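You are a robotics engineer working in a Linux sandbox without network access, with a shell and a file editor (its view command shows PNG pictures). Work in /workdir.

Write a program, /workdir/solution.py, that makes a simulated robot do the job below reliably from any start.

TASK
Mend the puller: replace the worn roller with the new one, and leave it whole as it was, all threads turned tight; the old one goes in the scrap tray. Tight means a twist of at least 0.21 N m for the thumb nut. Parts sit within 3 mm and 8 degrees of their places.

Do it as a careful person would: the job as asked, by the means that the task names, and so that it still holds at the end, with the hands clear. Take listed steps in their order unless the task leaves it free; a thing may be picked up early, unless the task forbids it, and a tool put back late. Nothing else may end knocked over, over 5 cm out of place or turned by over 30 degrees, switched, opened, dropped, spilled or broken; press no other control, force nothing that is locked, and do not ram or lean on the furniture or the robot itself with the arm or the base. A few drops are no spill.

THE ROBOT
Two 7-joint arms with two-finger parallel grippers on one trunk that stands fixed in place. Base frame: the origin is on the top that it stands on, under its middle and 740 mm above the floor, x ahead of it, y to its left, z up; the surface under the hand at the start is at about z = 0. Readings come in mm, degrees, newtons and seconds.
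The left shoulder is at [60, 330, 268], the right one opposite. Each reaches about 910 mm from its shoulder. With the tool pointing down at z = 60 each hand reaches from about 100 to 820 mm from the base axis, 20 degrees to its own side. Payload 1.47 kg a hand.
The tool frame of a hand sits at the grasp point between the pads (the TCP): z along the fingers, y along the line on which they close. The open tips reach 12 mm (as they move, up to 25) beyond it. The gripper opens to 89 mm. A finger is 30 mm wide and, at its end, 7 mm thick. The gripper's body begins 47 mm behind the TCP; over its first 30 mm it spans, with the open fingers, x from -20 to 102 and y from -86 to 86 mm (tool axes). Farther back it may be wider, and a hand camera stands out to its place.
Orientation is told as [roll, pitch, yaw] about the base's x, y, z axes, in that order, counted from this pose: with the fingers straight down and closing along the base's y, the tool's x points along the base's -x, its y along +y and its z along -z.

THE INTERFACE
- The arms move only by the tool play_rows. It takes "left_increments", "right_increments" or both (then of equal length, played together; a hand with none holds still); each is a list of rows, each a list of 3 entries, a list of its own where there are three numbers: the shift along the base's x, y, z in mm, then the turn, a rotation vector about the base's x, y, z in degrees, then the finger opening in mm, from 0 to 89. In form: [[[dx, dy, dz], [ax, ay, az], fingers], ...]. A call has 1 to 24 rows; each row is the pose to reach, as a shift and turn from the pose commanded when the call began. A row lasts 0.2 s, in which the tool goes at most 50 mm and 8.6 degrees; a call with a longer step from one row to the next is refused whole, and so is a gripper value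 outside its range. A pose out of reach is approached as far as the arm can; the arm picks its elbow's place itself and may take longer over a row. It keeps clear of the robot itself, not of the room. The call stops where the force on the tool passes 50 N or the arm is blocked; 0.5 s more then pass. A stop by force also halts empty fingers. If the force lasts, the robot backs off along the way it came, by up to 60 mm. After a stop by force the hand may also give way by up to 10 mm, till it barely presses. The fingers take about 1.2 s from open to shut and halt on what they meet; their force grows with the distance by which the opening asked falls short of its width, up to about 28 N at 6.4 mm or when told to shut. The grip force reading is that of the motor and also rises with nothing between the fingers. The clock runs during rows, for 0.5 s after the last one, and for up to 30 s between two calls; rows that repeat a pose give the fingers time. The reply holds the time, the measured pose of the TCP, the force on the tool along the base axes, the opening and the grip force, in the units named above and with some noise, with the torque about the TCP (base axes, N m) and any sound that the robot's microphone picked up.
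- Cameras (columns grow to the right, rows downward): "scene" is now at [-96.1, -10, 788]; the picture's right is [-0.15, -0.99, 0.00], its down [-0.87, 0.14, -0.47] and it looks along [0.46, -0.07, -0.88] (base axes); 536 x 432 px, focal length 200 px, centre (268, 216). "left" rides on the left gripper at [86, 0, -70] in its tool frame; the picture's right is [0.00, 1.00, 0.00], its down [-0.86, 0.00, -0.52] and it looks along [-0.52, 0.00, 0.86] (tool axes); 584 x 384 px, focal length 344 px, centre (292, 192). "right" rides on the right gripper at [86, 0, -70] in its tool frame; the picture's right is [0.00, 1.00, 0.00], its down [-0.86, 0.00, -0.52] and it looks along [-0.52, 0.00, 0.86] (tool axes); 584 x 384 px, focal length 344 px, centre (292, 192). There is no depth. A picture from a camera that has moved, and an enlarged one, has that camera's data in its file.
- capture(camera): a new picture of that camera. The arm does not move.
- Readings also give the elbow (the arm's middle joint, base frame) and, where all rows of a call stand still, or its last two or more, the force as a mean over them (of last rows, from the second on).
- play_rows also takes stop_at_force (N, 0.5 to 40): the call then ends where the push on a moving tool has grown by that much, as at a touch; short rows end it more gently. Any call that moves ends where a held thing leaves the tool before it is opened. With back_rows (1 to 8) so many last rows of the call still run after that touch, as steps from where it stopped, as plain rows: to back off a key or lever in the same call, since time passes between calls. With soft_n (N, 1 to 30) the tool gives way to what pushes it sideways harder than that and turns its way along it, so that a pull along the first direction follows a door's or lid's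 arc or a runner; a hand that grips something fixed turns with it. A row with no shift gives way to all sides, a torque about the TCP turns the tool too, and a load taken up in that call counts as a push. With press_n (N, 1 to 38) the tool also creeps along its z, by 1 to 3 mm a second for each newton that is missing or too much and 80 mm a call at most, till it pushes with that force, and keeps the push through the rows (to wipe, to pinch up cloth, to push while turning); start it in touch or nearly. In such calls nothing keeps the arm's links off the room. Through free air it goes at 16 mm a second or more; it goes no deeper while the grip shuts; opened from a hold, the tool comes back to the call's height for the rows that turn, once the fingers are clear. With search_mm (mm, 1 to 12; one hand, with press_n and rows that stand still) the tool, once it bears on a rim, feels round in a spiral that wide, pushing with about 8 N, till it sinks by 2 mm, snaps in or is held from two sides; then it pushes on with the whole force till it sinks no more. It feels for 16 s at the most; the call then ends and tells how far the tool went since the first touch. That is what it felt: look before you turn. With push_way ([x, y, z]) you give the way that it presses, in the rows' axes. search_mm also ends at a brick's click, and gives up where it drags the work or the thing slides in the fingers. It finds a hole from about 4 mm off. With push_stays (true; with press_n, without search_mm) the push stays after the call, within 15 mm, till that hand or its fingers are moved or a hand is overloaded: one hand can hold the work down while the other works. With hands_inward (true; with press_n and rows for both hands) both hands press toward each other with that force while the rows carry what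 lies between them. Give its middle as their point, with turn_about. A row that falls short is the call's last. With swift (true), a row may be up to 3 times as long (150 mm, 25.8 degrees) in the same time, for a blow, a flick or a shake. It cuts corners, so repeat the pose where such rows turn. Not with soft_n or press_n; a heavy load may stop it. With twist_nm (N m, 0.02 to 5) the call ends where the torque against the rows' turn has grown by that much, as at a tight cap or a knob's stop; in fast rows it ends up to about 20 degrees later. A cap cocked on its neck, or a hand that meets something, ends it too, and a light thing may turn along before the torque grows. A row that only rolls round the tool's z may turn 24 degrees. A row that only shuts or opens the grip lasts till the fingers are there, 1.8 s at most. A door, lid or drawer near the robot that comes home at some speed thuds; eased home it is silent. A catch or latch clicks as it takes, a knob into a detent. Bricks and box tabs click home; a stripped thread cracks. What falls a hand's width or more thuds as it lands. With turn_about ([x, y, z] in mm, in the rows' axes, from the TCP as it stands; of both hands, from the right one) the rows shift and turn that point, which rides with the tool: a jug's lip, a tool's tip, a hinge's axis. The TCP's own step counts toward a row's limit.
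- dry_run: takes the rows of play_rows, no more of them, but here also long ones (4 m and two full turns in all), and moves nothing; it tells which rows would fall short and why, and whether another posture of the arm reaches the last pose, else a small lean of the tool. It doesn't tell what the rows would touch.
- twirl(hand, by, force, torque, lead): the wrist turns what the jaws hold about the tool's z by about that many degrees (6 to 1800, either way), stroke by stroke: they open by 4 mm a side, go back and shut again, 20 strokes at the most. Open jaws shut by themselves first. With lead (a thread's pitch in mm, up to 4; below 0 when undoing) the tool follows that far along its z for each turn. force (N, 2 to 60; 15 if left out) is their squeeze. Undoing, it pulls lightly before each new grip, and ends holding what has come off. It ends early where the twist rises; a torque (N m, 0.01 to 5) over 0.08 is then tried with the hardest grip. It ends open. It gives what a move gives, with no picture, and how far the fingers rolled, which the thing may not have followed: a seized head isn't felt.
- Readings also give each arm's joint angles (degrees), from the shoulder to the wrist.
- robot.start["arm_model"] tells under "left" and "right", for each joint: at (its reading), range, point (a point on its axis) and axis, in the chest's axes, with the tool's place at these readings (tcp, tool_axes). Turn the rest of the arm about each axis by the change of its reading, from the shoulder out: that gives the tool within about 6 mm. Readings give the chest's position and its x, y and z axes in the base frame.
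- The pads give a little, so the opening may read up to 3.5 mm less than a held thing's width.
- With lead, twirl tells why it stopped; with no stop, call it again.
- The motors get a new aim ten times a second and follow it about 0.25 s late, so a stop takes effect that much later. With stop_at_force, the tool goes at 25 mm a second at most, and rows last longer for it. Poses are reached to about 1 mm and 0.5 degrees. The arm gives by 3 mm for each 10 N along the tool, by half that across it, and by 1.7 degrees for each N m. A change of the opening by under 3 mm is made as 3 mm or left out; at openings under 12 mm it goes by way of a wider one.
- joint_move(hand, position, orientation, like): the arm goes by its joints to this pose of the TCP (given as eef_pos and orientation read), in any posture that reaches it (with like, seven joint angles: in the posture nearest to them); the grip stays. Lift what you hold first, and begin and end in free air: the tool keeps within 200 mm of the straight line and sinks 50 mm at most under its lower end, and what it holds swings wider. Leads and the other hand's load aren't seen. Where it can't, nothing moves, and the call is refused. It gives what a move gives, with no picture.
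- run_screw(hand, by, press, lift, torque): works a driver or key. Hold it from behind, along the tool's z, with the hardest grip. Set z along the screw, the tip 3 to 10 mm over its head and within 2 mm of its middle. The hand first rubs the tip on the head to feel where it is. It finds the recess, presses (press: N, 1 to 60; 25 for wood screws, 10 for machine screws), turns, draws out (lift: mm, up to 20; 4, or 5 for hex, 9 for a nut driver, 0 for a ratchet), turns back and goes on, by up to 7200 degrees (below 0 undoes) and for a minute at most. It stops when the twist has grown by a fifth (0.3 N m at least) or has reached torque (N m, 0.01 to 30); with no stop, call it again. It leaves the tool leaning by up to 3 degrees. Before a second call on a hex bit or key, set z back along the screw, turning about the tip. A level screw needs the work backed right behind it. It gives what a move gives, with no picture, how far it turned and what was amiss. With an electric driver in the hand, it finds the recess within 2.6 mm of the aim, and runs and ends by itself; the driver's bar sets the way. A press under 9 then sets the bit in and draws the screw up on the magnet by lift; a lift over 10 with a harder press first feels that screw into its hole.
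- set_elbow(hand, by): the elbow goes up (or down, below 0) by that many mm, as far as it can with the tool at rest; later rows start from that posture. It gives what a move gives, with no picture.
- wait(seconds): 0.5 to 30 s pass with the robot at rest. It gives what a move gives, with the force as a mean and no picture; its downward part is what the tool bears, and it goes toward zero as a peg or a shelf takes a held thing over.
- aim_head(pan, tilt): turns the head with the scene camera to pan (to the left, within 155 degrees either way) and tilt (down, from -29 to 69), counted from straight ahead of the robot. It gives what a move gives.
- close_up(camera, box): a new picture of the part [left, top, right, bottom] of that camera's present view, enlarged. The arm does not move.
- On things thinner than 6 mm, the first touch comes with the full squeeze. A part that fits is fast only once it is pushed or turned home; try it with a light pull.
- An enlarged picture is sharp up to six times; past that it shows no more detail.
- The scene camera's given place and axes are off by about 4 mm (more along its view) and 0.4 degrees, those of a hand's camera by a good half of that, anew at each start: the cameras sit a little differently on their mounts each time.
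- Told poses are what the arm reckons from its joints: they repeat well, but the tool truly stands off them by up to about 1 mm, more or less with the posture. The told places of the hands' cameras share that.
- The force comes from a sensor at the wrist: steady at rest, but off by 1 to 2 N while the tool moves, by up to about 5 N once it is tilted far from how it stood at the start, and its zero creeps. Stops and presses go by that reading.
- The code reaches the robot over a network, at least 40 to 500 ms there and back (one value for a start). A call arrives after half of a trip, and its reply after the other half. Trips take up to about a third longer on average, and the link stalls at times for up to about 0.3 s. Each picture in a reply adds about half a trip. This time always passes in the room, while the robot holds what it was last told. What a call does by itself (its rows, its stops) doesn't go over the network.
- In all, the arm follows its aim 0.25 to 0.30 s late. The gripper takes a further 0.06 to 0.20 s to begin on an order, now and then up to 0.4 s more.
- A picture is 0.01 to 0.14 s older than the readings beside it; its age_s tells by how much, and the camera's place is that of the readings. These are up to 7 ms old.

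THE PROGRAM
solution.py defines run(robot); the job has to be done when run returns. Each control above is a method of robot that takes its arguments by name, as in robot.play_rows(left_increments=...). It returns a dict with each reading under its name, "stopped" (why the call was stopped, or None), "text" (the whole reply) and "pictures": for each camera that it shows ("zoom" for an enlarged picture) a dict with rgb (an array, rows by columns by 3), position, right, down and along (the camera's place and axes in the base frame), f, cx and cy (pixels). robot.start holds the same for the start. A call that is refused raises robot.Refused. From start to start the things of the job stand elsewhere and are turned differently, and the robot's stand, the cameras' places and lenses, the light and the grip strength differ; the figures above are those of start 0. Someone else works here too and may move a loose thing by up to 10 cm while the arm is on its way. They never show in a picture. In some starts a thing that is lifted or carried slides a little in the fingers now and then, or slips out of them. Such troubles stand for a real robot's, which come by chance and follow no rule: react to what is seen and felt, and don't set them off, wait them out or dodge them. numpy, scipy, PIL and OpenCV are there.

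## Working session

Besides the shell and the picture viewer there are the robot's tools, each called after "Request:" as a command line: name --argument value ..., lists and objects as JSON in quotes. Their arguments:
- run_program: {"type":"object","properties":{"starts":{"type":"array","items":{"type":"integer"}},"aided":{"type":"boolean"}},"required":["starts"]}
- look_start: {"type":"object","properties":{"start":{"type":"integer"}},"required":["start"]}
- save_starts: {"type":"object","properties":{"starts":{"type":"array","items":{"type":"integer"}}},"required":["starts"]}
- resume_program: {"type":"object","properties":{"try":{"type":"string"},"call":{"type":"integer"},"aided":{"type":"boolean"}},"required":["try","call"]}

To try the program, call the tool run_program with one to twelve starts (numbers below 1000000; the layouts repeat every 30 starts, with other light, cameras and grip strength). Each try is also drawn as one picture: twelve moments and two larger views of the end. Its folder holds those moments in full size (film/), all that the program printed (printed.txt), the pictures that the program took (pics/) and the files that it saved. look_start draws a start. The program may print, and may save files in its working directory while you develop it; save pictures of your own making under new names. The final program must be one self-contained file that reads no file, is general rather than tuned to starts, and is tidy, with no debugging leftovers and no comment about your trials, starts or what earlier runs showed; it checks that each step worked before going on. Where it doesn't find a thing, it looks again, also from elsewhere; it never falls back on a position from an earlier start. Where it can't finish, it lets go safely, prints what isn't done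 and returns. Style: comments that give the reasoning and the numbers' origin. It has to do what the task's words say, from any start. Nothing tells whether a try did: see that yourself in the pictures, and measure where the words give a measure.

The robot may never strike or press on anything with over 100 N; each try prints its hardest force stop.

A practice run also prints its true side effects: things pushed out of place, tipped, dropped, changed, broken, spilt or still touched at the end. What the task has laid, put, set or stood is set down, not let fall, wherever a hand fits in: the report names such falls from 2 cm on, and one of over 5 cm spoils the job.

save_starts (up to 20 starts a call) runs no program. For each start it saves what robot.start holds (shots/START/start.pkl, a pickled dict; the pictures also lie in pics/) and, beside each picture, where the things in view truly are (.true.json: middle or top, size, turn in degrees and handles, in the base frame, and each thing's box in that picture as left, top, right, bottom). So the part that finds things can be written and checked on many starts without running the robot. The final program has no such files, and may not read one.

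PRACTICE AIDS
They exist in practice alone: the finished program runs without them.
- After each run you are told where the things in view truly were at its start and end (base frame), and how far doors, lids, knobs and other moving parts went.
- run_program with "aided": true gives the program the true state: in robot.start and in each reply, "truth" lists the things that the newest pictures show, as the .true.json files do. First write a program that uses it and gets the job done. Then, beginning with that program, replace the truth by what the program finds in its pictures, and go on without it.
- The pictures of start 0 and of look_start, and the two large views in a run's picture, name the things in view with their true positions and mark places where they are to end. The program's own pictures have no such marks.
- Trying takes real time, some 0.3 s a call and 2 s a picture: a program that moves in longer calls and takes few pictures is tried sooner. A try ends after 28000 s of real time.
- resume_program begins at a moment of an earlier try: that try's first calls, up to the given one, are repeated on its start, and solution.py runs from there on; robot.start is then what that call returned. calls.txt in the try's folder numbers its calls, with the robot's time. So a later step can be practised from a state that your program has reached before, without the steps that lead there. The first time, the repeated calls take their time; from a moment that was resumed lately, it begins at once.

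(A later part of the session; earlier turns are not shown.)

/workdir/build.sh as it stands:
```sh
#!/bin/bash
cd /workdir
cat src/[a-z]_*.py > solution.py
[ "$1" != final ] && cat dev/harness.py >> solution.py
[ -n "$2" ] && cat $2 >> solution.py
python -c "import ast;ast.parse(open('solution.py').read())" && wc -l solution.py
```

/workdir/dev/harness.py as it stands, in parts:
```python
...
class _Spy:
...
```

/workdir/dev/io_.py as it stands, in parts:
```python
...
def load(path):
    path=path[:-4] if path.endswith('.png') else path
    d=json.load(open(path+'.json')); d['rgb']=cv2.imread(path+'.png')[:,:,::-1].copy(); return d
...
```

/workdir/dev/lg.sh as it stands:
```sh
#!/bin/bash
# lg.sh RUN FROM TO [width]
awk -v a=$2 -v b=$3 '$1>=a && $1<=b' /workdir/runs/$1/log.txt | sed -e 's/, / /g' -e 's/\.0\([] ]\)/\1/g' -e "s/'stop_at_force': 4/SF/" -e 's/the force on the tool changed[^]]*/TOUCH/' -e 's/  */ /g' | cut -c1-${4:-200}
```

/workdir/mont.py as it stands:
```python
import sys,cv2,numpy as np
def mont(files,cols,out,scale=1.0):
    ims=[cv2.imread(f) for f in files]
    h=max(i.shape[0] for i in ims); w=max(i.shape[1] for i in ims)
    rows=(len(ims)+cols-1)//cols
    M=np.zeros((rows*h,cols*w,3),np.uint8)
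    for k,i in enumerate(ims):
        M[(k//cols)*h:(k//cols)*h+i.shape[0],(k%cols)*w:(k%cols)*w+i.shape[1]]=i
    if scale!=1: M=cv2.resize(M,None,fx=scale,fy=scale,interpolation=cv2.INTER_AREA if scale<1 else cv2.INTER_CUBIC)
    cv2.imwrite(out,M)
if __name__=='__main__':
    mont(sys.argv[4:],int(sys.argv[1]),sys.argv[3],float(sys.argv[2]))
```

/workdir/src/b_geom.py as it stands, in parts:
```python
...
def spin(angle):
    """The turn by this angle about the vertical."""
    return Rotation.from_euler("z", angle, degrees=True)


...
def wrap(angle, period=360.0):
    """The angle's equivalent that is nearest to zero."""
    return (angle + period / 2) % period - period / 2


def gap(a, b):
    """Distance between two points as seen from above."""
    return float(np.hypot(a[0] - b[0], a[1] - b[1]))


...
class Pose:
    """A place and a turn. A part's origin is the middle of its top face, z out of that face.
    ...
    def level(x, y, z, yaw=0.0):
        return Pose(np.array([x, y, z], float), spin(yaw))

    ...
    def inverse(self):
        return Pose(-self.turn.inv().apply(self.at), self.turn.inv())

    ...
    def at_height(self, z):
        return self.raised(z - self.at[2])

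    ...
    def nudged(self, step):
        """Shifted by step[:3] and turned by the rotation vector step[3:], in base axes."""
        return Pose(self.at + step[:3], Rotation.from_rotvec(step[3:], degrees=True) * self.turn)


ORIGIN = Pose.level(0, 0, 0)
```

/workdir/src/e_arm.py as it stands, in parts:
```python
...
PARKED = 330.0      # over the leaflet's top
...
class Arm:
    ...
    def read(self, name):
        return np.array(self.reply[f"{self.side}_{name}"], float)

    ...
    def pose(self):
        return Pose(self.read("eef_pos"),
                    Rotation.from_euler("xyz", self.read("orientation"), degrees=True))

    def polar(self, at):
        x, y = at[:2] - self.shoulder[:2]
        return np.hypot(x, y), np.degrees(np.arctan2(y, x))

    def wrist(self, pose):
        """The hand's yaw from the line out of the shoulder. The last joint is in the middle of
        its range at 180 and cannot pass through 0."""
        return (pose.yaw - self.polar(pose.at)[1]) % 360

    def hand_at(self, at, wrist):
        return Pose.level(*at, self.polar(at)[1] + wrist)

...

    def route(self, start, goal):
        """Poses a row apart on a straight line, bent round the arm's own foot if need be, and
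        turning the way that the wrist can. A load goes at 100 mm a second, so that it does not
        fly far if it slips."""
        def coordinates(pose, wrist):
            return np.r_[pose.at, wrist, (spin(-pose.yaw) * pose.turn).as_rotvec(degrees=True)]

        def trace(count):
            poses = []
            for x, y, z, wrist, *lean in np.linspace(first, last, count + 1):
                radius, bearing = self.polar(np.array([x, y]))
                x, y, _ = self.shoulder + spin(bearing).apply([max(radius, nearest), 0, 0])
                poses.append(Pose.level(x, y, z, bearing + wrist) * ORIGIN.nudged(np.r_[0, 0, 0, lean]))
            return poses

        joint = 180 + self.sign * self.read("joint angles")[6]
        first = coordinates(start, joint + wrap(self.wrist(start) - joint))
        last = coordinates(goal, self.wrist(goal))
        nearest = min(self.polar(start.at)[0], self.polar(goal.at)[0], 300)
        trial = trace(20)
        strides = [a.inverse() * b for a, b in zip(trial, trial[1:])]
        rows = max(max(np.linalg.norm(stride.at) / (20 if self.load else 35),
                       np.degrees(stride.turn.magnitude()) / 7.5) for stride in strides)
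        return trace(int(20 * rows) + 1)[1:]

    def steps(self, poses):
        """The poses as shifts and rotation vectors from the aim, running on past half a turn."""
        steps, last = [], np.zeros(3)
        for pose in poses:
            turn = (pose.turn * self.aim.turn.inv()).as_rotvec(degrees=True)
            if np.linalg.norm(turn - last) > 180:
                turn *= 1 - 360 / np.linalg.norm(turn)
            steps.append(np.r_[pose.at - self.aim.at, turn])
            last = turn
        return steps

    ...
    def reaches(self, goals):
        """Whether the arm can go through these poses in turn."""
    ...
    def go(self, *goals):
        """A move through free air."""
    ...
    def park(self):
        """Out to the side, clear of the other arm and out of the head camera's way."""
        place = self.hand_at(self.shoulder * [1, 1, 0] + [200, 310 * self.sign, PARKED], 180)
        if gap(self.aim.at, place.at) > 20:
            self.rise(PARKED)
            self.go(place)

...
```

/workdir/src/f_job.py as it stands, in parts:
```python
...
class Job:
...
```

```bash
cd /workdir && echo START1; dev/lg.sh 016_start1 108 152 250 | grep -v " land "; echo START16; dev/lg.sh 016_start16 112 140 250 | grep -v " land "; echo START3; dev/lg.sh 016_start3 10 22 330 | grep -v " land "
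```

```text
START1
 108 218.4 play r 1 [0 0 0] [0 0 0] 40 -> [330.3 -63.2 127.2] [0.1 -0.2 -20.3] F [0.6 -0.4 -0.1] M -0.02 w 40 j7 -120.6 
 109 221 play r 10 [0 0 0] [0 0 -230] 40 -> [330.4 -63.1 127.4] [0.2 -0.1 109.4] F [0.9 -0.3 -0.2] M -0.02 w 40 j7 93.7 
 110 222.2 play r 1 [0 0 0] [0 0 0] 0 -> [329.7 -62.9 127.2] [0.1 -0.1 109.6] F [-1.8 -0.5 -0.2] M 0.01 w 28.3 j7 93.6 
 111 224.9 play r 10 [0 0 0.8] [0 0 230] 0 -> [328.6 -62.2 127.5] [-0.1 0.2 -19.8] F [-1.4 2.3 -0.1] M -0.04 w 27.6 j7 -121.1 
 112 225.7 play r 1 [0 0 2.5] [0 0 0] 0 -> [328.6 -62.2 127.5] [-0.1 0.2 -19.8] F [0.7 4.3 -5.7] M -0.04 w 27.6 j7 -121.1 
 113 227.3 play r 1 [0 0 0] [0 0 0] 40 -> [328.7 -62.1 127.6] [-0.1 0.2 -19.5] F [0.6 -0.2 0] M -0.02 w 40 j7 -121.3 
 114 229.9 play r 10 [0 0 -2.5] [0 0 -230] 40 -> [329.8 -63.2 128.8] [0 -0.1 109.2] F [0.5 -0.2 -0.3] M -0.01 w 40 j7 97.6 
 115 231.3 play r 1 [0 0 0] [0 0 0] 0 -> [329.7 -63.2 128.9] [0 -0.1 109.8] F [0 -0.5 0.2] M -0.01 w 28.8 j7 97.1 
 116 233.9 play r 10 [0 0 0.8] [0 0 230] 0 -> [329.1 -62.2 129.2] [-0.1 0.2 -20.3] F [-2 0.1 1.3] M -0.02 w 27.6 j7 -120.1 
 117 234.7 play r 1 [0 0 2.5] [0 0 0] 0 -> [329.1 -62.6 130.9] [0 0.2 -20.5] F [-1.7 1 -1.1] M -0.01 w 27.6 j7 -120 
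 117 234.7 >> draw_off ( right)
 118 236 play r 1 [0 0 17.5] [0 0 0] 0 {SF.0} -> [330.1 -62.9 149.1] [0.1 0.1 -20.7] F [0.9 0 -0.9] M -0.02 w 27.6 j7 -121.5 
 118 236 << draw_off ( right) = right
 118 236 << unscrew ( thumb nut) = right
 118 236 << lift_off ( thumb nut) = right
 118 236 >> put_down ( right)
 119 236 dry right every row is in reach
 120 238.9 play r 9 [-130 -37.1 0] [-0 0 -56] 0 -> [199.6 -99.9 148.5] [-0.1 0 -76.6] F [0.8 -0.2 -0.7] M -0.01 w 27.6 j7 -69.5 
 120 238.9 >> set_down ( right <200.00 -100.00 27.00 y-76.3 t0.0>)
 121 246.7 play r 20 [-0 -0 -126.8] [0 0 0] 0 {SF.0} -> [199.8 -99.9 27.7] [-0.1 -0.1 -76.5] F [0.7 -0.5 -0.6] M -0.02 w 27.6 j7 -67.2 ["stopped in row 17 (right hand): TOUCH]
 121 246.7 << sink (right <200.00 -100.00 27.00 y-76.3 t0.0> 12 5) = 0.70
 122 248.1 play r 1 [0 0 0] [0 0 0] 50 -> [199.8 -99.9 27.6] [-0.1 -0.1 -76.6] F [0.9 -0.4 0.2] M 0 w 49.9 j7 -67.2 
 123 249.7 play r 5 [0 0 152.3] [-0 -0 0] 50 -> [199.6 -100.2 180.6] [0 0.1 -76.5] F [0.9 -0.3 0.1] M -0.01 w 49.9 j7 -69.3 
 123 249.7 << set_down ( right <200.00 -100.00 27.00 y-76.3 t0.0>) = True
 123 249.7 >> take_off ( bridge)
 123 249.7 >> lift_off ( bridge)
 123 249.7 >> reach_down ( bridge -89.94)
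 124 251.4 play r 5 [130.2 109 -0.2] [0 -0.1 -13.4] 50 -> [329.8 9.4 180.1] [0 0.2 -89.8] F [1 0 0] M -0.02 w 49.9 j7 -43.9 
 125 252.2 play r 1 [0 -0.1 -24] [-0.1 -0 -0] 50 -> [330.2 9.2 156.2] [0 0.2 -89.9] F [1 0 -0.3] M -0.03 w 49.9 j7 -41.2 
 126 255.4 play r 6 [-0 -0 -45.1] [0 0 0] 50 {SF.0} -> [329.7 8.7 110.4] [0 0.1 -89.8] F [0.9 -0.3 0.3] M -0.01 w 49.9 j7 -33.7 
 126 255.4 << sink (right <329.95 9.02 111.00 y-89.9 t0.0> 5) = -0.60
 126 255.4 << reach_down ( bridge -89.94) = <0.00 0.00 -17.00 y0 t0.0>
 127 256.8 play r 1 [0 0 0] [0 0 0] 0 -> [329.6 8.7 110.4] [0 0.1 -89.8] F [0.8 -0.4 0.2] M -0.01 w 29.9 j7 -33.7 
 127 256.8 >> draw_off ( right)
 128 258.9 play r 1 [0 0 38] [0 0 0] 0 {SF.0} -> [329.3 9.1 148.9] [0 0.2 -89.8] F [0.6 -0.3 -1.3] M -0.01 w 29.9 j7 -40.3 
 128 258.9 << draw_off ( right) = right
 128 258.9 << lift_off ( bridge) = right
 128 258.9 >> put_down ( right)
 129 258.9 dry right every row is in reach
 130 261.3 play r 6 [110 10.9 0] [-0.1 0 -2.4] 0 -> [440.3 19.8 148.6] [0 -0.1 -92.3] F [0.5 0.1 -0.9] M -0.01 w 29.9 j7 -31.4 
 130 261.3 >> set_down ( right <440.00 20.00 27.00 y-92.4 t0.0>)
 131 269.5 play r 20 [-0 -0 -126.9] [0 0 0] 0 {SF.0} -> [440.1 20.1 26.3] [0 0.1 -92.3] F [0.6 -0.7 0.2] M 0.01 w 29.9 j7 -22.8 ["stopped in row 19 (right hand): TOUCH]
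 131 269.5 << sink (right <440.00 20.00 27.00 y-92.4 t0.0> 12 5) = -0.70
 132 270.9 play r 1 [0 0 0] [0 0 0] 50 -> [440.1 20.2 26.3] [0 0.1 -92.3] F [0.6 -0.4 0.1] M 0 w 50.4 j7 -22.8 
 133 272.5 play r 5 [0 0 153.7] [-0 -0 -0] 50 -> [440 19.8 180.1] [0 0.2 -92.4] F [1.1 0.2 0.2] M -0.01 w 50.4 j7 -34.1 
 133 272.5 << set_down ( right <440.00 20.00 27.00 y-92.4 t0.0>) = True
 133 272.5 >> scrap ( worn roller)
 133 272.5 >> fetch ( worn roller)
 133 272.5 >> lift_off ( worn roller)
 133 272.5 >> reach_down ( worn roller -89.94)
 134 273.9 play r 4 [-110.1 12 -0] [-0.1 0 2.4] 50 -> [329.9 31.1 180.1] [0.2 -0.1 -90.3] F [0.6 -0.4 0] M 0 w 50.4 j7 -36.8 
 135 275.1 play r 1 [0 0 0] [0 0 0] 64 -> [329.8 31.6 179.7] [0.2 -0.2 -89.8] F [0.5 -0.2 0] M -0.02 w 64.4 j7 -37.1 
 136 276.1 play r 2 [0 0.3 -60] [0 0.1 0.1] 64 -> [329.3 31.8 120.1] [0.1 -0.2 -89.7] F [0.7 -0.7 -0.2] M -0.01 w 64.4 j7 -28.7 
 137 279.3 play r 6 [-0 -0 -45] [0 0 0] 64 {SF.0} -> [329.9 32.4 75.2] [-0.2 -0.1 -89.8] F [0.7 -0.1 0.1] M -0.01 w 64.4 j7 -21.5 
 137 279.3 << sink (right <329.93 32.02 75.00 y-89.9 t0.0> 5) = 0.20
 137 279.3 << reach_down ( worn roller -89.94) = <0.00 0.00 7.00 y0 t0.0>
 138 281.3 play r 1 [0 0 0] [0 0 0] 0 -> [329.6 32.3 75] [-0.2 -0.2 -89.8] F [0.6 -0.3 0.7] M -0.01 w 43.2 j7 -21.5 
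 138 281.3 >> draw_off ( right)
 139 285.9 play r 3 [0 0 100] [0 0 0] 0 {SF.0} -> [330.6 32 174.8] [-0.3 -0.1 -89.8] F [0.6 -0.2 -1.5] M -0.01 w 43.2 j7 -36.6 
 139 285.9 << draw_off ( right) = right
 139 285.9 << lift_off ( worn roller) = right
 139 285.9 << fetch ( worn roller) = right
 139 285.9 >> see_tray ( right)
 140 286.7 play r 1 [0 0 5] [-0 -0 0] 0 -> [329.7 32 180.3] [-0.3 -0.1 -89.8] F [0.6 -0.4 -1.4] M -0.02 w 43.2 j7 -37.3 
 141 289.6 play r 15 [28.4 -289 -0.1] [0.1 -0.1 -4.1] 0 -> [352.2 -199.1 179.9] [0 0 -90.6] F [-0.1 -0.3 -0.3] M -0.01 w 12.4 j7 -80 ['heard: thud' 'stopped in row 13 (right hand): the held thing left the tool; the commanded pose is now the measured 
 141 289.6 !! go Dropped(<<run_path>.Arm object at 0x7fcf40cb9810> Part(name='worn roller' shape=Shape(colour='red' face=array([[ 21.3 2.1 0. -0.1 1. 0. ],
 141 289.6 !! see_tray Dropped(<<run_path>.Arm object at 0x7fcf40cb9810> Part(name='worn roller' shape=Shape(colour='red' face=array([[ 21.3 2.1 0. -0.1 1. 0. ],
 141 289.6 !! scrap Dropped(<<run_path>.Arm object at 0x7fcf40cb9810> Part(name='worn roller' shape=Shape(colour='red' face=array([[ 21.3 2.1 0. -0.1 1. 0. ],
 141 289.6 >> recover ( right worn roller)
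 142 291.4 play r 1 [0 0 0] [0 0 0] 64 -> [352.1 -199.5 179.6] [0 0 -90.7] F [0.5 -0.2 -0.1] M -0.01 w 63.7 j7 -79.9 
 142 291.4 >> inspect ( worn roller)
 143 293.5 play r 7 [-22.3 231.1 0.1] [-0 -0 0.7] 64 -> [329.8 32.2 180.2] [-0.1 0 -89.8] F [1 -0.2 0] M -0.01 w 63.7 j7 -37.4 
 144 293.5 capture {'camera': 'right'} bearing bridge [441 21 5] y-92 t0; thumb nut [181 0 8] y-51 t0; thumb nut [200 -101 8] y-55 t0; worn roller [396 -136 22] y-95 t90
 144 293.5 fit ROLLER <329.98 32.00 82.62 y84.8 t0.0> q0.81 
 144 293.5 fit ROLLER <330.05 32.03 86.52 y87.8 t0.0> q0.82 
 144 293.5 fit ROLLER <330.03 32.02 89.41 y87.5 t0.0> q0.80 
 144 293.5 fit ROLLER <329.98 31.97 93.96 y90.7 t0.0> q0.76 
 144 293.5 fit ROLLER <329.91 31.93 98.32 y83.3 t0.0> q0.72 
 144 293.5 fit ROLLER <330.00 31.94 101.22 y98.5 t0.0> q0.68 
 144 293.5 fit ROLLER <330.28 31.95 105.76 y83 t0.0> q0.67 
 144 293.5 << height_on_pins ( view worn roller) = 4.52
 144 293.5 << inspect ( worn roller) = 4.52
 144 293.5 >> scrap ( worn roller)
 144 293.5 >> fetch ( worn roller)
 144 293.5 >> lift_off ( worn roller)
 144 293.5 >> reach_down ( worn roller -89.94)
 145 294.5 play r 1 [0 -0.1 -0.1] [0 -0 -0] 64 -> [330.1 31.8 180.2] [-0.1 0.2 -89.8] F [0.8 -0.4 0] M -0.02 w 63.7 j7 -37.7 
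 146 295.6 play r 2 [-0.1 0.1 -60.1] [-0.1 -0 -0] 64 -> [329.7 31.7 119.5] [0 -0.2 -89.8] F [1.1 -0.4 -0.1] M -0.02 w 63.7 j7 -27.7 
 147 298.8 play r 6 [-0 -0 -44.8] [0 0 0] 64 {SF.0} -> [330 31.6 74.4] [0 -0.2 -89.8] F [0.6 -0.1 0] M -0.01 w 63.7 j7 -20.7 
 147 298.8 << sink (right <329.93 32.02 75.00 y-89.9 t0.0> 5) = -0.60
 147 298.8 << reach_down ( worn roller -89.94) = <0.00 0.00 7.00 y0 t0.0>
 148 300.6 play r 1 [0 0 0] [0 0 0] 0 -> [329.6 31.6 74.4] [0 -0.2 -89.8] F [-1.3 -0.3 -0.1] M 0 w 9.7 j7 -20.8 
 148 300.6 !! lift_off Failure('the worn roller is not between the fingers')
 148 300.6 !! fetch Failure('the worn roller is not between the fingers')
 148 300.6 !! scrap Failure('the worn roller is not between the fingers')
 149 301.6 play r 4 [-0 0 105] [-0 -0 0] 0 -> [329.6 31.3 75.1] [-0.1 0.3 -89.9] F [-0.6 -0.3 -0.3] M 0 w 9.7 j7 -21.4 ['stops so far: 1 the hardest at 60 N' 'stopped in row 2 (right hand): the force on the tool passed its limit at 60 N (the readings
 149 301.6 !! go Failure('the right arm was stopped: stopped in row 2 (right hand): the force on the tool passed its limit at 60 N (the readings are from after the stop); the commanded pose is now the measured one')
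 150 302.5 play r 3 [0 0 104.9] [0 0 0] 0 -> [329.9 30.4 76.5] [-0.3 0.8 -90] F [0.1 -0.1 -0.2] M -0.02 w 9.7 j7 -22.2 ['stops so far: 2 the hardest at 64 N' 'stopped in row 2 (right hand): the force on the tool passed its limit at 64 N (the readings
 150 302.5 !! go Failure('the right arm was stopped: stopped in row 2 (right hand): the force on the tool passed its limit at 64 N (the readings are from after the stop); the commanded pose is now the measured one')
 151 303.5 play r 3 [0 -0 103.5] [-0 0 -0] 0 -> [329.9 27.5 83.8] [-0.5 1 -90.2] F [-0.7 -1.7 2] M 0.02 w 9.7 j7 -24.2 ['stops so far: 3 the hardest at 66 N' 'stopped in row 2 (right hand): the force on the tool passed its limit at 66 N (the readings
 151 303.5 !! go Failure('the right arm was stopped: stopped in row 2 (right hand): the force on the tool passed its limit at 66 N (the readings are from after the stop); the commanded pose is now the measured one')
 152 304.4 play r 8 [0 0 246.2] [-0 -0 -0] 0 -> [329.7 23.1 96.4] [-0.9 0.7 -90.8] F [-2.9 -5.2 8] M -0.13 w 9.7 j7 -26.8 ['stops so far: 4 the hardest at 72 N' 'stopped in row 2 (right hand): the force on the tool passed its limit at 72 N (the readi
 152 304.4 !! go Failure('the right arm was stopped: stopped in row 2 (right hand): the force on the tool passed its limit at 72 N (the readings are from after the stop); the commanded pose is now the measured one')
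START16
 112 219.5 play r 10 [0 0 0.8] [0 0 230] 0 -> [280.5 37.9 128.1] [0.1 0 -5.8] F [-0.5 -0.3 -0.1] M -0.03 w 27.7 j7 -117.2 
 113 220.3 play r 1 [0 0 2.5] [0 0 0] 0 -> [280.4 37.9 128.1] [0.1 0 -5.9] F [5.2 9.5 -14.4] M 0 w 27.7 j7 -116.8 
 114 222 play r 1 [0 0 0] [0 0 0] 40 -> [280.4 37.9 128.1] [0.1 0 -5.9] F [-0.4 -0.4 -0.4] M -0.01 w 40 j7 -117.1 
 115 224.6 play r 10 [0 0 -2.5] [0 0 -230] 40 -> [280.8 37.5 128.4] [-0.1 0.1 124.1] F [-0.1 -0.3 -0.1] M 0 w 40 j7 82.1 
 116 226.1 play r 1 [0 0 0] [0 0 0] 0 -> [280.7 37.5 128.4] [-0.1 0.1 124.2] F [-0.5 -0.4 0] M 0.02 w 28.8 j7 82 
 117 228.7 play r 10 [0 0 0.8] [0 0 230] 0 -> [280.1 37.5 128.7] [0 -0.1 -5.7] F [-0.7 0.9 -0.3] M 0 w 27.7 j7 -116.5 
 118 229.5 play r 1 [0 0 2.5] [0 0 0] 0 -> [280.5 37.5 131.5] [0 -0.1 -5.8] F [-1.1 0.1 -1] M 0 w 27.7 j7 -115.1 
 118 229.5 >> draw_off ( right)
 119 230.8 play r 1 [0 0 17.5] [0 0 0] 0 {SF.0} -> [280.4 37.4 148.9] [0 -0.1 -5.8] F [-0.3 -0.3 -0.9] M -0.01 w 27.7 j7 -108.6 
 119 230.8 << draw_off ( right) = right
 119 230.8 << unscrew ( thumb nut) = right
 119 230.8 << lift_off ( thumb nut) = right
 119 230.8 >> put_down ( right)
 120 230.8 dry right every row is in reach
 121 234.9 play r 15 [-120.4 -77.7 0] [-0 0.1 -103.1] 0 -> [159.5 -40.6 149] [0.1 0 -109] F [-0.4 -0.8 -0.9] M 0 w 27.7 j7 14.9 
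 121 234.9 >> set_down ( right <160.00 -40.00 27.00 y-109 t0.0>)
 122 242.8 play r 20 [-0 -0 -127] [0 0 0] 0 {SF.0} -> [159.8 -39.8 26.8] [0.1 -0.1 -108.9] F [-0.5 -0.4 0.3] M -0.01 w 27.7 j7 6.5 ["stopped in row 18 (right hand): TOUCH]
 122 242.8 << sink (right <160.00 -40.00 27.00 y-109 t0.0> 12 5) = -0.20
 123 244.1 play r 1 [0 0 0] [0 0 0] 50 -> [159.8 -39.8 26.8] [0.1 -0.1 -108.9] F [-0.4 -0.2 0] M 0 w 50.1 j7 6.4 
 124 245.7 play r 5 [0 -0 153.2] [-0 -0 -0] 50 -> [160.1 -40 179.6] [0.1 0.1 -108.9] F [-0.6 -0.4 -0.1] M 0 w 50.1 j7 17.1 
 124 245.7 << set_down ( right <160.00 -40.00 27.00 y-109 t0.0>) = True
 124 245.7 >> take_off ( bridge)
 124 245.7 >> lift_off ( bridge)
 124 245.7 >> reach_down ( bridge -90.07)
 125 247.7 play r 6 [120.6 149.5 0.1] [0.1 0.1 18.8] 50 -> [280.7 109.7 179.9] [0 0 -90.1] F [-0.5 -0.5 -0.2] M -0.01 w 50.1 j7 -34.3 
 126 248.6 play r 1 [-0.1 -0 -24] [-0 -0 0] 50 -> [280.9 108.9 156.1] [0 -0.1 -90.1] F [-0.2 -0.4 -0.2] M 0 w 50.1 j7 -36.4 
 127 251.8 play r 6 [-0 -0 -45] [0 0 0] 50 {SF.0} -> [280.7 109.6 110.7] [0 0 -90.1] F [-0.4 -0.4 0.1] M -0.01 w 50.1 j7 -40.1 
 127 251.8 << sink (right <280.44 109.59 111.00 y-90.1 t0.0> 5) = -0.30
 127 251.8 << reach_down ( bridge -90.07) = <0.00 0.00 -17.00 y0 t0.0>
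 128 253.2 play r 1 [0 0 0] [0 0 0] 0 -> [280.8 109.7 110.9] [0 0 -90.1] F [-0.4 -0.4 0.1] M 0 w 30 j7 -40.2 
 128 253.2 >> draw_off ( right)
 129 255.3 play r 1 [0 0 38] [0 0 0] 0 {SF.0} -> [280.1 108.7 149.5] [0 0 -90.1] F [-0.3 -0.2 -1.5] M -0.01 w 30 j7 -36.8 
 129 255.3 << draw_off ( right) = right
 129 255.3 << lift_off ( bridge) = right
 129 255.3 >> put_down ( right)
 130 255.3 dry right every row is in reach
 131 258.5 play r 10 [-0 0 181] [-0 -0 -0] 0 -> [280.5 109.3 330] [0 0 -90.1] F [-0.6 -0.2 -1.7] M 0 w 30 j7 -29.2 
 132 262.1 play r 16 [199.4 -249.4 0] [0 -0 -65.6] 0 -> [476.8 -136.3 330.1] [-0.5 -0.2 -154.6] F [-0.1 -0.3 -0.1] M 0 w 0 j7 7 ['heard: thud' 'stopped in row 16 (right hand): the held thing left the tool; the commanded pose is now the measured one']
 132 262.1 !! go Dropped(<<run_path>.Arm object at 0x7fcbca44d810> Part(name='bridge' shape=Shape(colour='blue' face=array([[68.8 15. 0. -1. 0. 0. ],
 132 262.1 !! put_down Dropped(<<run_path>.Arm object at 0x7fcbca44d810> Part(name='bridge' shape=Shape(colour='blue' face=array([[68.8 15. 0. -1. 0. 0. ],
 132 262.1 !! take_off Dropped(<<run_path>.Arm object at 0x7fcbca44d810> Part(name='bridge' shape=Shape(colour='blue' face=array([[68.8 15. 0. -1. 0. 0. ],
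 132 262.1 >> recover ( right bridge)
 133 263.8 play r 1 [0 0 0] [0 0 0] 50 -> [477.2 -136.5 330.1] [-0.4 -0.1 -154.6] F [-0.6 -0.3 -0.3] M -0.01 w 50.1 j7 6.9 
 133 263.8 >> inspect ( bridge)
 134 266.4 play r 10 [-196.4 245.9 -150.1] [-0.1 -0.6 64.5] 50 -> [280.5 109.6 180.1] [0.1 -0.2 -90.2] F [0 -0.4 0] M 0 w 50.1 j7 -34.5 
 135 266.4 capture {'camera': 'right'} bearing bridge [544 -321 5] y-132 t0; thumb nut [139 80 8] y-78 t0; thumb nut [159 -41 8] y-86 t0
 135 266.4 fit BRIDGE <280.42 109.24 94.71 y90 t0.0> q0.61 
 135 266.4 fit BRIDGE <280.42 109.47 98.49 y90.1 t0.0> q0.58 
 135 266.4 fit BRIDGE <280.31 109.73 101.69 y90.1 t0.0> q0.54 
 135 266.4 fit BRIDGE <280.39 109.38 105.96 y90.2 t0.0> q0.54 
 135 266.4 fit BRIDGE <280.14 109.66 109.61 y89.7 t0.0> q0.52 
 135 266.4 fit BRIDGE <280.19 109.56 114.52 y89.9 t0.0> q0.57 
 135 266.4 fit BRIDGE <280.33 109.63 117.97 y89.7 t0.0> q0.58 
 135 266.4 << height_on_pins ( view bridge) = 0.71
 135 266.4 << inspect ( bridge) = 0.71
 135 266.4 >> take_off ( bridge)
 135 266.4 >> lift_off ( bridge)
 135 266.4 >> reach_down ( bridge -90.07)
 136 267.5 play r 1 [-0 -0 -0] [0.1 0 0] 50 -> [280.1 109.6 180] [0.1 0 -90.2] F [-0.4 -0.1 -0.2] M 0 w 50.1 j7 -34.3 
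 137 268.3 play r 1 [0.1 -0 -24] [0 0 0] 50 -> [280.7 109.5 156.1] [0 0 -90.1] F [-0.6 0 -0.1] M 0.01 w 50.1 j7 -36.7 
 138 271.6 play r 6 [-0 -0 -45] [0 0 0] 50 {SF.0} -> [280.6 109.6 110.9] [-0.1 0.1 -90.1] F [-0.1 0 -0.1] M 0.01 w 50.1 j7 -41.4 
 138 271.6 << sink (right <280.44 109.59 111.00 y-90.1 t0.0> 5) = -0.10
 138 271.6 << reach_down ( bridge -90.07) = <0.00 0.00 -17.00 y0 t0.0>
 139 273.2 play r 1 [0 0 0] [0 0 0] 0 -> [280.5 109.6 110.9] [-0.1 0.1 -90.1] F [0 0 0] M 0 w 0 j7 -41.4 
 139 273.2 !! lift_off Failure('the bridge is not between the fingers')
 139 273.2 !! take_off Failure('the bridge is not between the fingers')
 140 274.2 play r 2 [-0 0 69] [-0 -0 -0] 0 -> [280.1 109 180] [0 0.2 -90.1] F [-0.1 0.2 -0.4] M 0 w 0 j7 -34.6 
 140 274.2 >> take_off ( bridge)
 140 274.2 >> lift_off ( bridge)
 140 274.2 >> reach_down ( bridge -90.07)
START3
 10 14.7 dry right every row is in reach
 11 21.6 play r 24 [14 520.6 -86.1] [-0 -0 55.6] 89 -> [273.6 -119.1 244.1] [0.1 -0.1 178.3] F [-0.2 0.2 0.2] M 0.01 w 88.9 j7 30 
 12 25.2 play r 15 [-93 225.4 -53.8] [-0 -0 1.1] 89 -> [181.1 106.4 190.8] [0.1 0 179.7] F [0.3 0.1 0.1] M -0.01 w 88.9 j7 72.9 
 13 25.2 capture {'camera': 'right'} scrap tray [210 -160 20] y-94 t0; film puller leaflet [482 -9 133] y-84 t0
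 13 25.2 fit PULLER <181.47 105.82 94.00 y89.8 t0.0> q0.95 
 14 25.2 dry right every row is in reach
 15 28.7 play r 12 [-0.1 -0.2 -0.2] [0 0 89.9] 89 -> [180.9 105.9 190.3] [0 0.1 -90.4] F [0.1 0.3 0.2] M 0 w 88.9 j7 -16.9 
 16 28.7 capture {'camera': 'right'} 
 16 28.7 fit PULLER <183.84 111.48 94.00 y89.9 t0.0> q0.88 
 17 28.7 dry right every row is in reach
 18 32.3 play r 12 [0 -0.1 -0.1] [-0 -0 90] 89 -> [181.1 105.9 189.8] [0.1 0.1 -0.4] F [0.4 0.2 -0.2] M 0.01 w 88.9 j7 -106.7 
 19 32.3 capture {'camera': 'right'} 
 19 32.3 fit PULLER <178.99 114.01 94.00 y89.9 t0.0> q0.92 
 19 32.3 fit PULLER <180.17 109.79 94.00 y90 t0.0> q0.99 [-3.07 1.84 -1.58 -0.19 0.21 0.05]
 19 32.3 >> take_off ( thumb nut)
 19 32.3 >> lift_off ( thumb nut)
 19 32.3 >> unscrew ( thumb nut)
 19 32.3 >> reach_down ( thumb nut 141.78)
 20 34.9 play r 24 [-0.6 60.9 -8] [-0 0 -174.2] 89 -> [180.4 119.6 187.9] [-0.1 0.1 -41.5] F [-0.1 -0.1 0] M 0.01 w 88.9 j7 -61.1 ['right hand out of reach approached as far as the arm can: row 7 (row 7: the arm would meet the other arm; short by 4 mm and 10 degrees)']
 21 34.9 REFUSED play_rows row 1 steps farther than a row can; nothing moved
 21 34.9 !! go Refused('row 1 steps farther than a row can; nothing moved')
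 21 34.9 !! reach_down Refused('row 1 steps farther than a row can; nothing moved')
 21 34.9 !! unscrew Refused('row 1 steps farther than a row can; nothing moved')
 21 34.9 !! lift_off Refused('row 1 steps farther than a row can; nothing moved')
 21 34.9 !! take_off Refused('row 1 steps farther than a row can; nothing moved')
 21 34.9 >> take_off ( thumb nut)
 21 34.9 >> lift_off ( thumb nut)
 21 34.9 >> unscrew ( thumb nut)
 21 34.9 >> reach_down ( thumb nut 141.78)
 22 35.9 play r 24 [-0.2 62.2 -7.9] [-0.2 -0 -176.7] 89 -> [180.4 119.5 187.9] [0 0.1 -41.4] F [0.3 0 -0.2] M 0.01 w 88.9 j7 -61.2 ['right hand out of reach approached as far as the arm can: row 1 (row 1: the arm would meet the other arm; short by 3 mm and 7 degrees)']
 22 35.9 !! go Failure('the right arm does not reach [180. 182. 180.]')
 22 35.9 !! reach_down Failure('the right arm does not reach [180. 182. 180.]')
 22 35.9 !! unscrew Failure('the right arm does not reach [180. 182. 180.]')
 22 35.9 !! lift_off Failure('the right arm does not reach [180. 182. 180.]')
 22 35.9 !! take_off Failure('the right arm does not reach [180. 182. 180.]')
 22 35.9 >> take_off ( thumb nut)
 22 35.9 >> lift_off ( thumb nut)
 22 35.9 >> unscrew ( thumb nut)
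 22 35.9 >> reach_down ( thumb nut 141.78)
```

View /workdir/runs/016_start1/film.png

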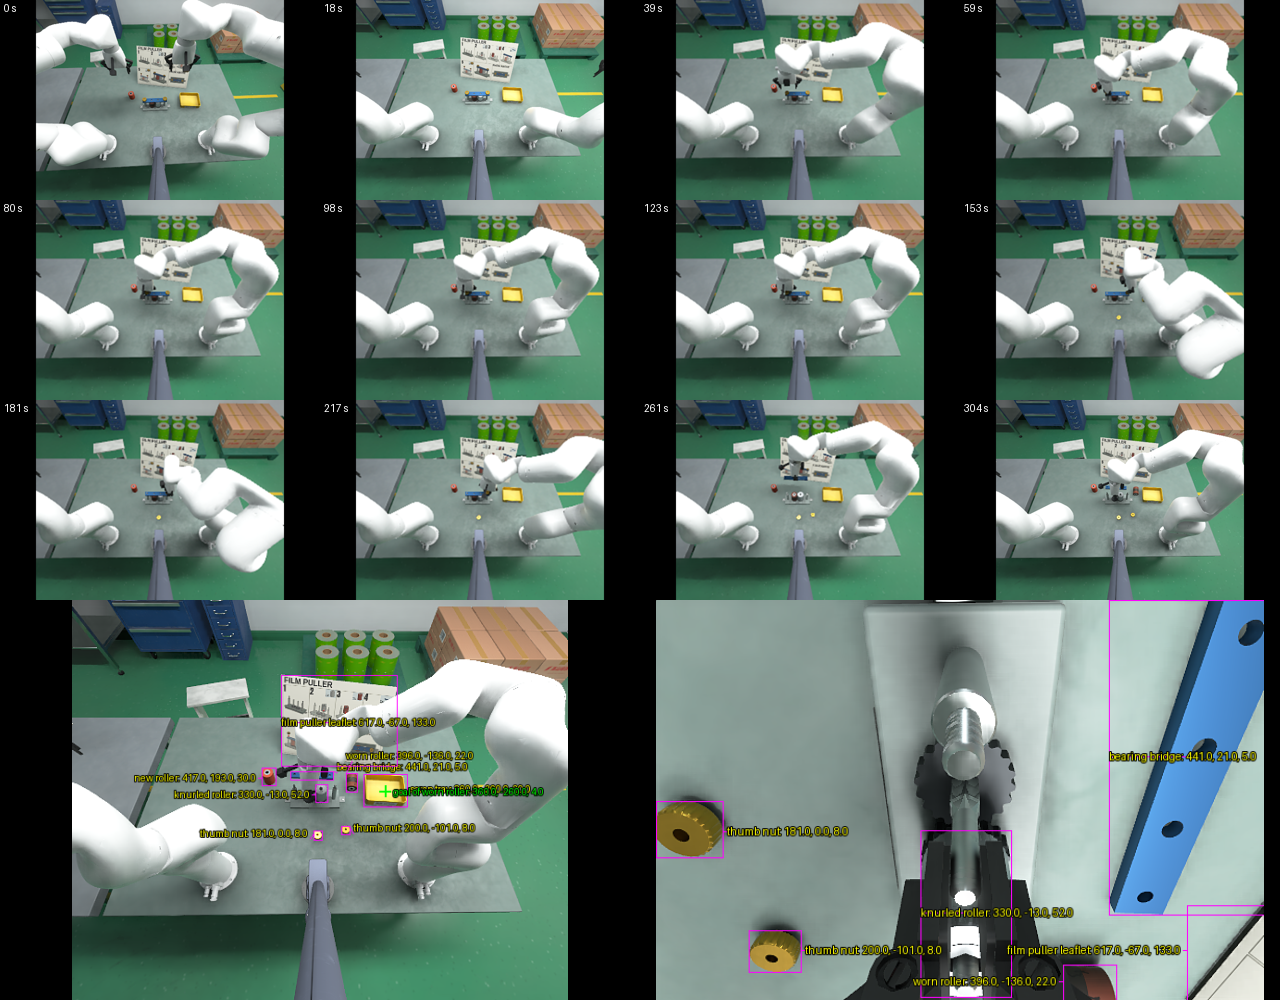

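```bash
cd /workdir && python - <<'EOF'
import pickle,numpy as np
st=pickle.load(open('shots/3/start.pkl','rb'))
for side in ('left','right'):
    m=st['arm_model'][side]
    for k in m: print(side,k,np.round(m[k],2).tolist())
EOF
ls runs/016_start3/film runs/016_start3/pics | head -40; python mont.py 2 1.6 /tmp/a.png runs/016_start3/pics/*_scene.png runs/016_start3/film/11*.png runs/016_start3/film/08*.png; dev/lg.sh 016_start3 1 9 250 | grep play
```

```text
left at [-35.12, -34.47, 17.43, 125.19, 9.8, 87.98, 159.03]
left range [[-175.0, 175.0], [-116.0, 118.0], [-175.0, 175.0], [-3.0, 181.0], [-175.0, 175.0], [-95.0, 178.0], [-175.0, 175.0]]
left point [[60.0, 330.0, 0.0], [60.0, 330.0, 0.0], [-75.6, 234.6, 241.6], [-32.8, 245.5, 269.9], [294.0, 356.5, 334.7], [294.0, 356.5, 334.7], [365.1, 383.6, 237.8]]
left axis [[0.0, 0.0, -1.0], [-0.58, 0.82, 0.0], [0.46, 0.33, -0.82], [-0.35, 0.92, 0.17], [-0.93, -0.36, 0.03], [-0.36, 0.93, -0.0], [-0.0, 0.0, 1.0]]
runs/016_start3/film:
00_0s.png
01_10s.png
02_10s.png
03_15s.png
04_15s.png
05_22s.png
06_22s.png
07_29s.png
08_35s.png
09_44s.png
10_44s.png
11_49s.png

runs/016_start3/pics:
000_left.json
000_left.png
000_right.json
000_right.png
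000_scene.json
000_scene.png
007_scene.json
007_scene.png
008_zoom.json
008_zoom.png
009_zoom.json
009_zoom.png
010_zoom.json
010_zoom.png
011_zoom.json
011_zoom.png
016_right.json
016_right.png
020_right.json
020_right.png
023_right.json
023_right.png
 1 4.2 play l 18 [-105.4 256.4 -26] [0.1 0.1 -122.8] 89 -> [259.9 640.3 329.7] [0.2 -0.1 -122.9] F [0.5 0 0.3] M 0.01 w 88.9 j7 12.7 
 2 9.7 play r 24 [35.6 -415.7 -30.8] [-0 -0 -140.2] 89 -> [354.4 -385.9 350.5] [-0.2 -0.1 -140.4] F [0.1 -0.1 0] M 0 w 88.9 j7 -43.6 
 3 13.5 play r 16 [-94.9 -255 -20.5] [-0 -0 -96.9] 89 -> [259.8 -641.1 329.8] [-0.1 -0.2 122.8] F [0.4 0.1 -0.1] M 0.01 w 88.9 j7 8.7 Traceback (most recent call last):
  File "<stdin>", line 5, in <module>
    return _wrapfunc(a, 'round', decimals=decimals, out=out)
    return _wrapit(obj, method, *args, **kwds)
    result = getattr(arr, method)(*args, **kwds)
numpy._core._exceptions._UFuncOutputCastingError: Cannot cast ufunc 'multiply' output from dtype('float64') to dtype('bool') with casting rule 'same_kind'
```

View /tmp/a.png

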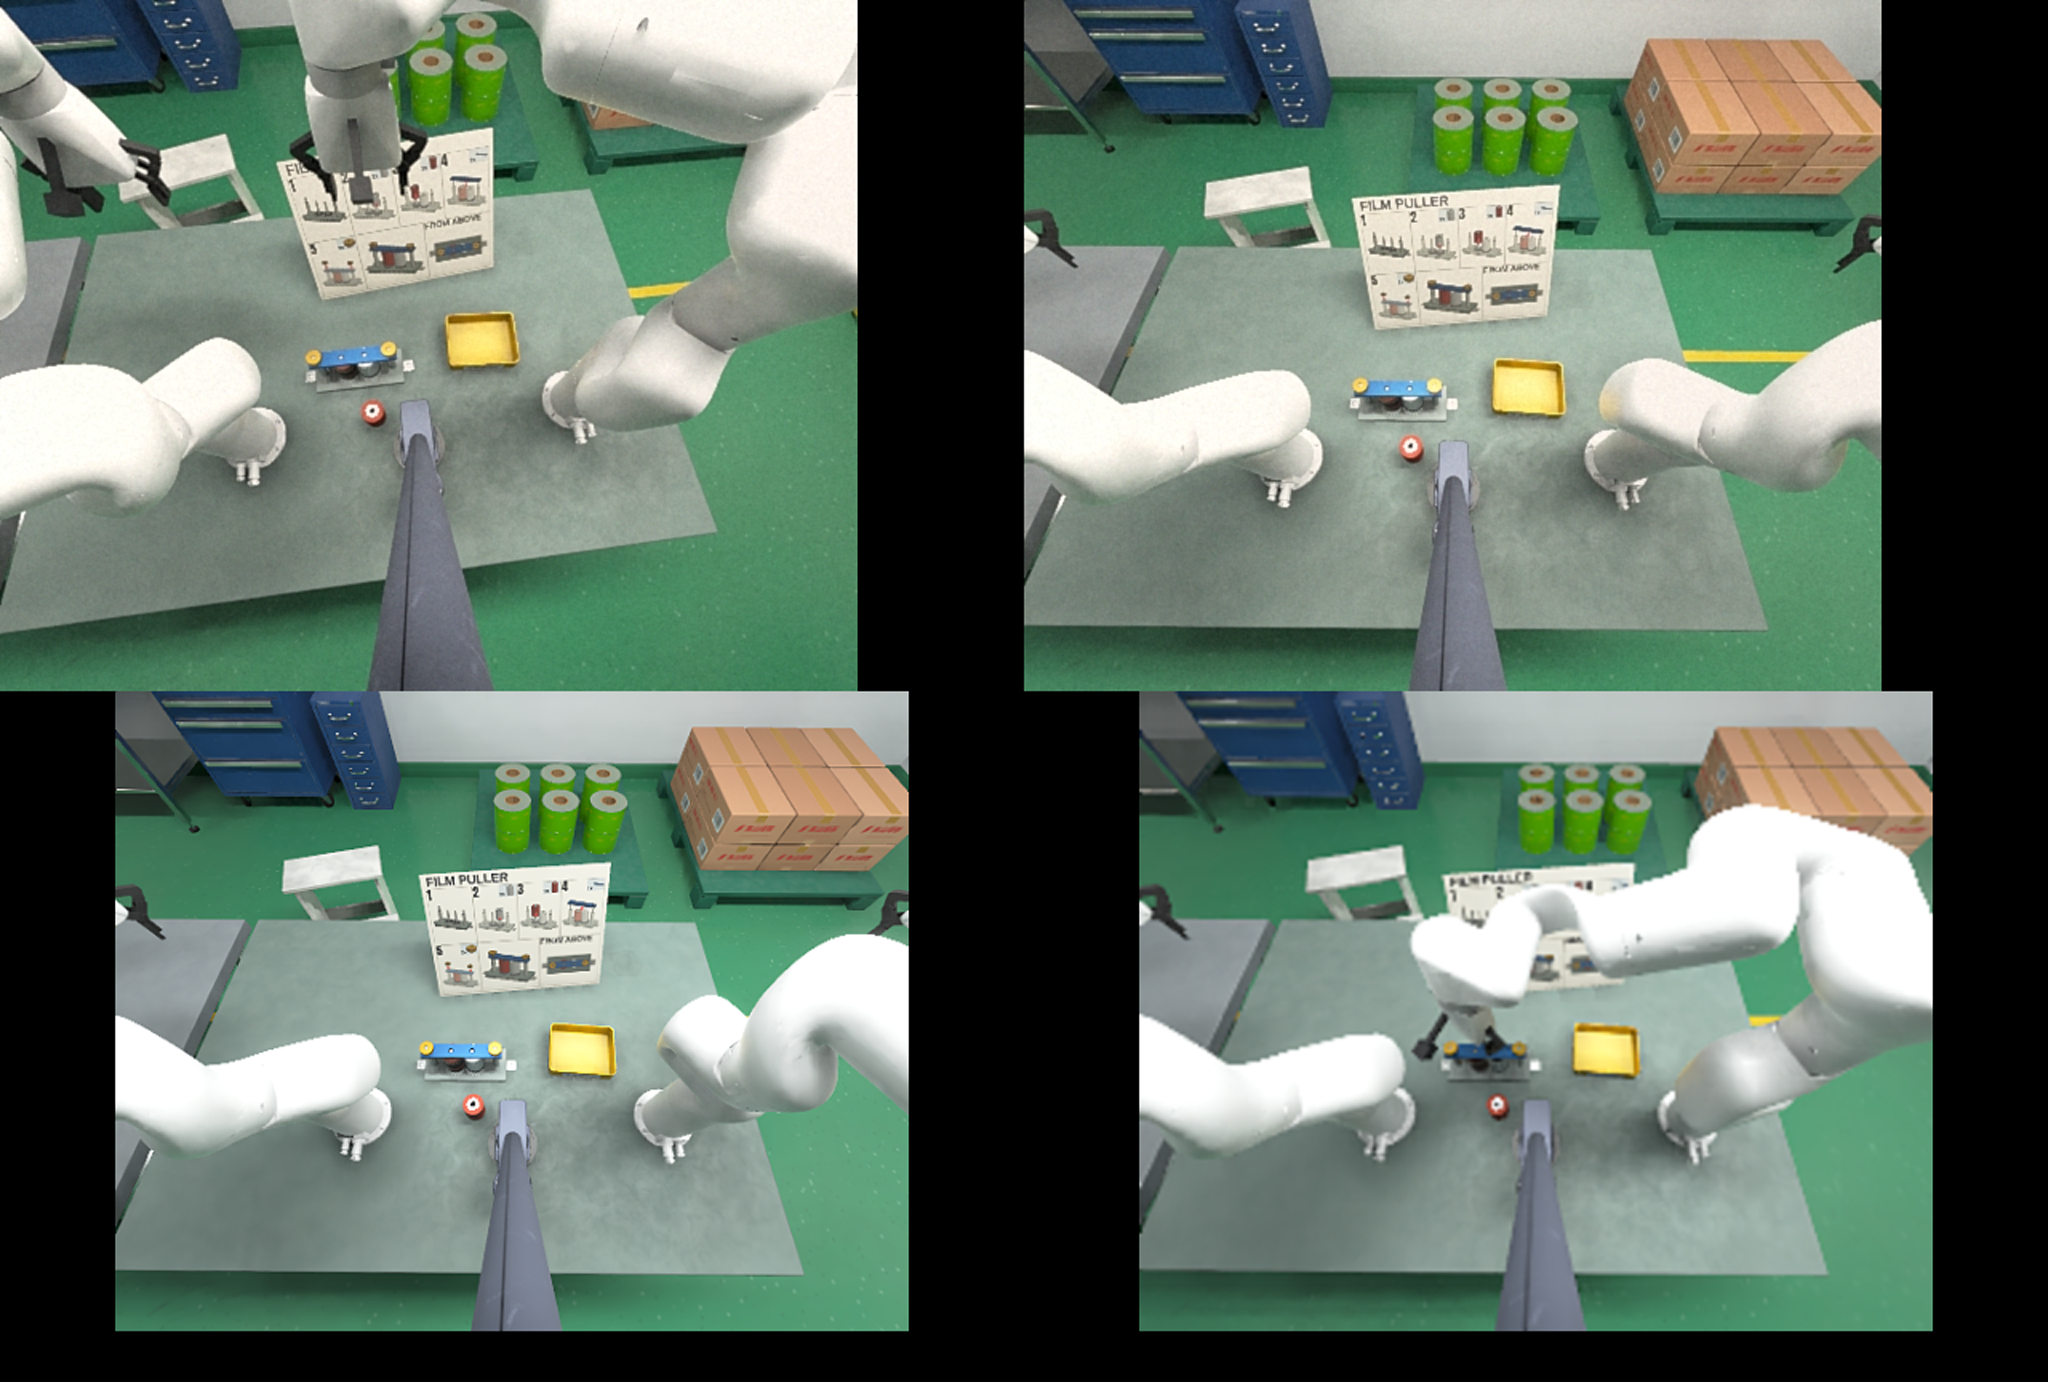

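```bash
cd /workdir && python - <<'EOF'
def sub(path, old, new, count=1):
    s=open(path).read(); assert old in s, (path, old); open(path,'w').write(s.replace(old,new,count))
p='src/e_arm.py'
s=open(p).read()
a=s.index('    def route('); b=s.index('    def steps(')
s=s[:a]+'''    def route(self, start, goal):
        """Poses a row apart on a nearly straight line that keeps off the arm's own foot, turning
        the way that the wrist can. A load goes at 100 mm a second, so that it does not fly far
        if it slips."""
        def coordinates(pose, wrist):
            lean = (spin(-pose.yaw) * pose.turn).as_rotvec(degrees=True)
            return np.r_[pose.at, self.polar(pose.at)[1], wrist, lean]

        def trace(count):
            poses = []
            for *at, bearing, wrist, a, b, c in np.linspace(first, last, count + 1):
                radius = max(gap(at, self.shoulder), nearest)
                x, y, _ = self.shoulder + spin(bearing).apply([radius, 0, 0])
                lean = ORIGIN.nudged([0, 0, 0, a, b, c])
                poses.append(Pose.level(x, y, at[2], bearing + wrist) * lean)
            return poses

        joint = 180 + self.sign * self.read("joint angles")[6]
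        first = coordinates(start, joint + wrap(self.wrist(start) - joint))
        last = coordinates(goal, self.wrist(goal))
        nearest = min(gap(start.at, self.shoulder), gap(goal.at, self.shoulder), 300)
        trial = trace(20)
        strides = [a.inverse() * b for a, b in zip(trial, trial[1:])]
        rows = max(max(np.linalg.norm(stride.at) / (20 if self.load else 35),
                       np.degrees(stride.turn.magnitude()) / 7.5) for stride in strides)
        return trace(int(20 * rows) + 1)[1:]

'''+s[b:]
open(p,'w').write(s)
EOF
cat > /tmp/x.py <<'EOF'
def run(robot):
    robot=_Spy(robot); job=Job(robot); L,Rr=job.arms
    for pan in (150,-150,100):
        robot.aim_head(pan=pan,tilt=35); robot.capture(camera='scene')
    robot.aim_head(pan=0,tilt=62)
    L.park(); Rr.park()
    Rr.go(Rr.hand_at(np.array([250,0,200.]),100))
    for b in (57,90,115,140,160):
        L.go(L.hand_at(L.shoulder*[1,1,0]+spin(b).apply([370,0,PARKED]),180))
        print(b,L.read('joint angles'))
        robot.capture(camera='scene')
        for at in ([180,182,121],[180,182,180],[154,236,53],[129,198,53],[178,235,53]):
            ok=[]
            for w in range(40,330,20):
                h=Rr.hand_at(np.array(at,float),w)
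                ok.append('#' if Rr.reaches([Rr.hand_at(np.array([300,0,200.]),w),h.at_height(180),h]) else '.')
            print('  ',at,''.join(ok))
EOF
./build.sh dev /tmp/x.py
```

```text
1371 solution.py
```

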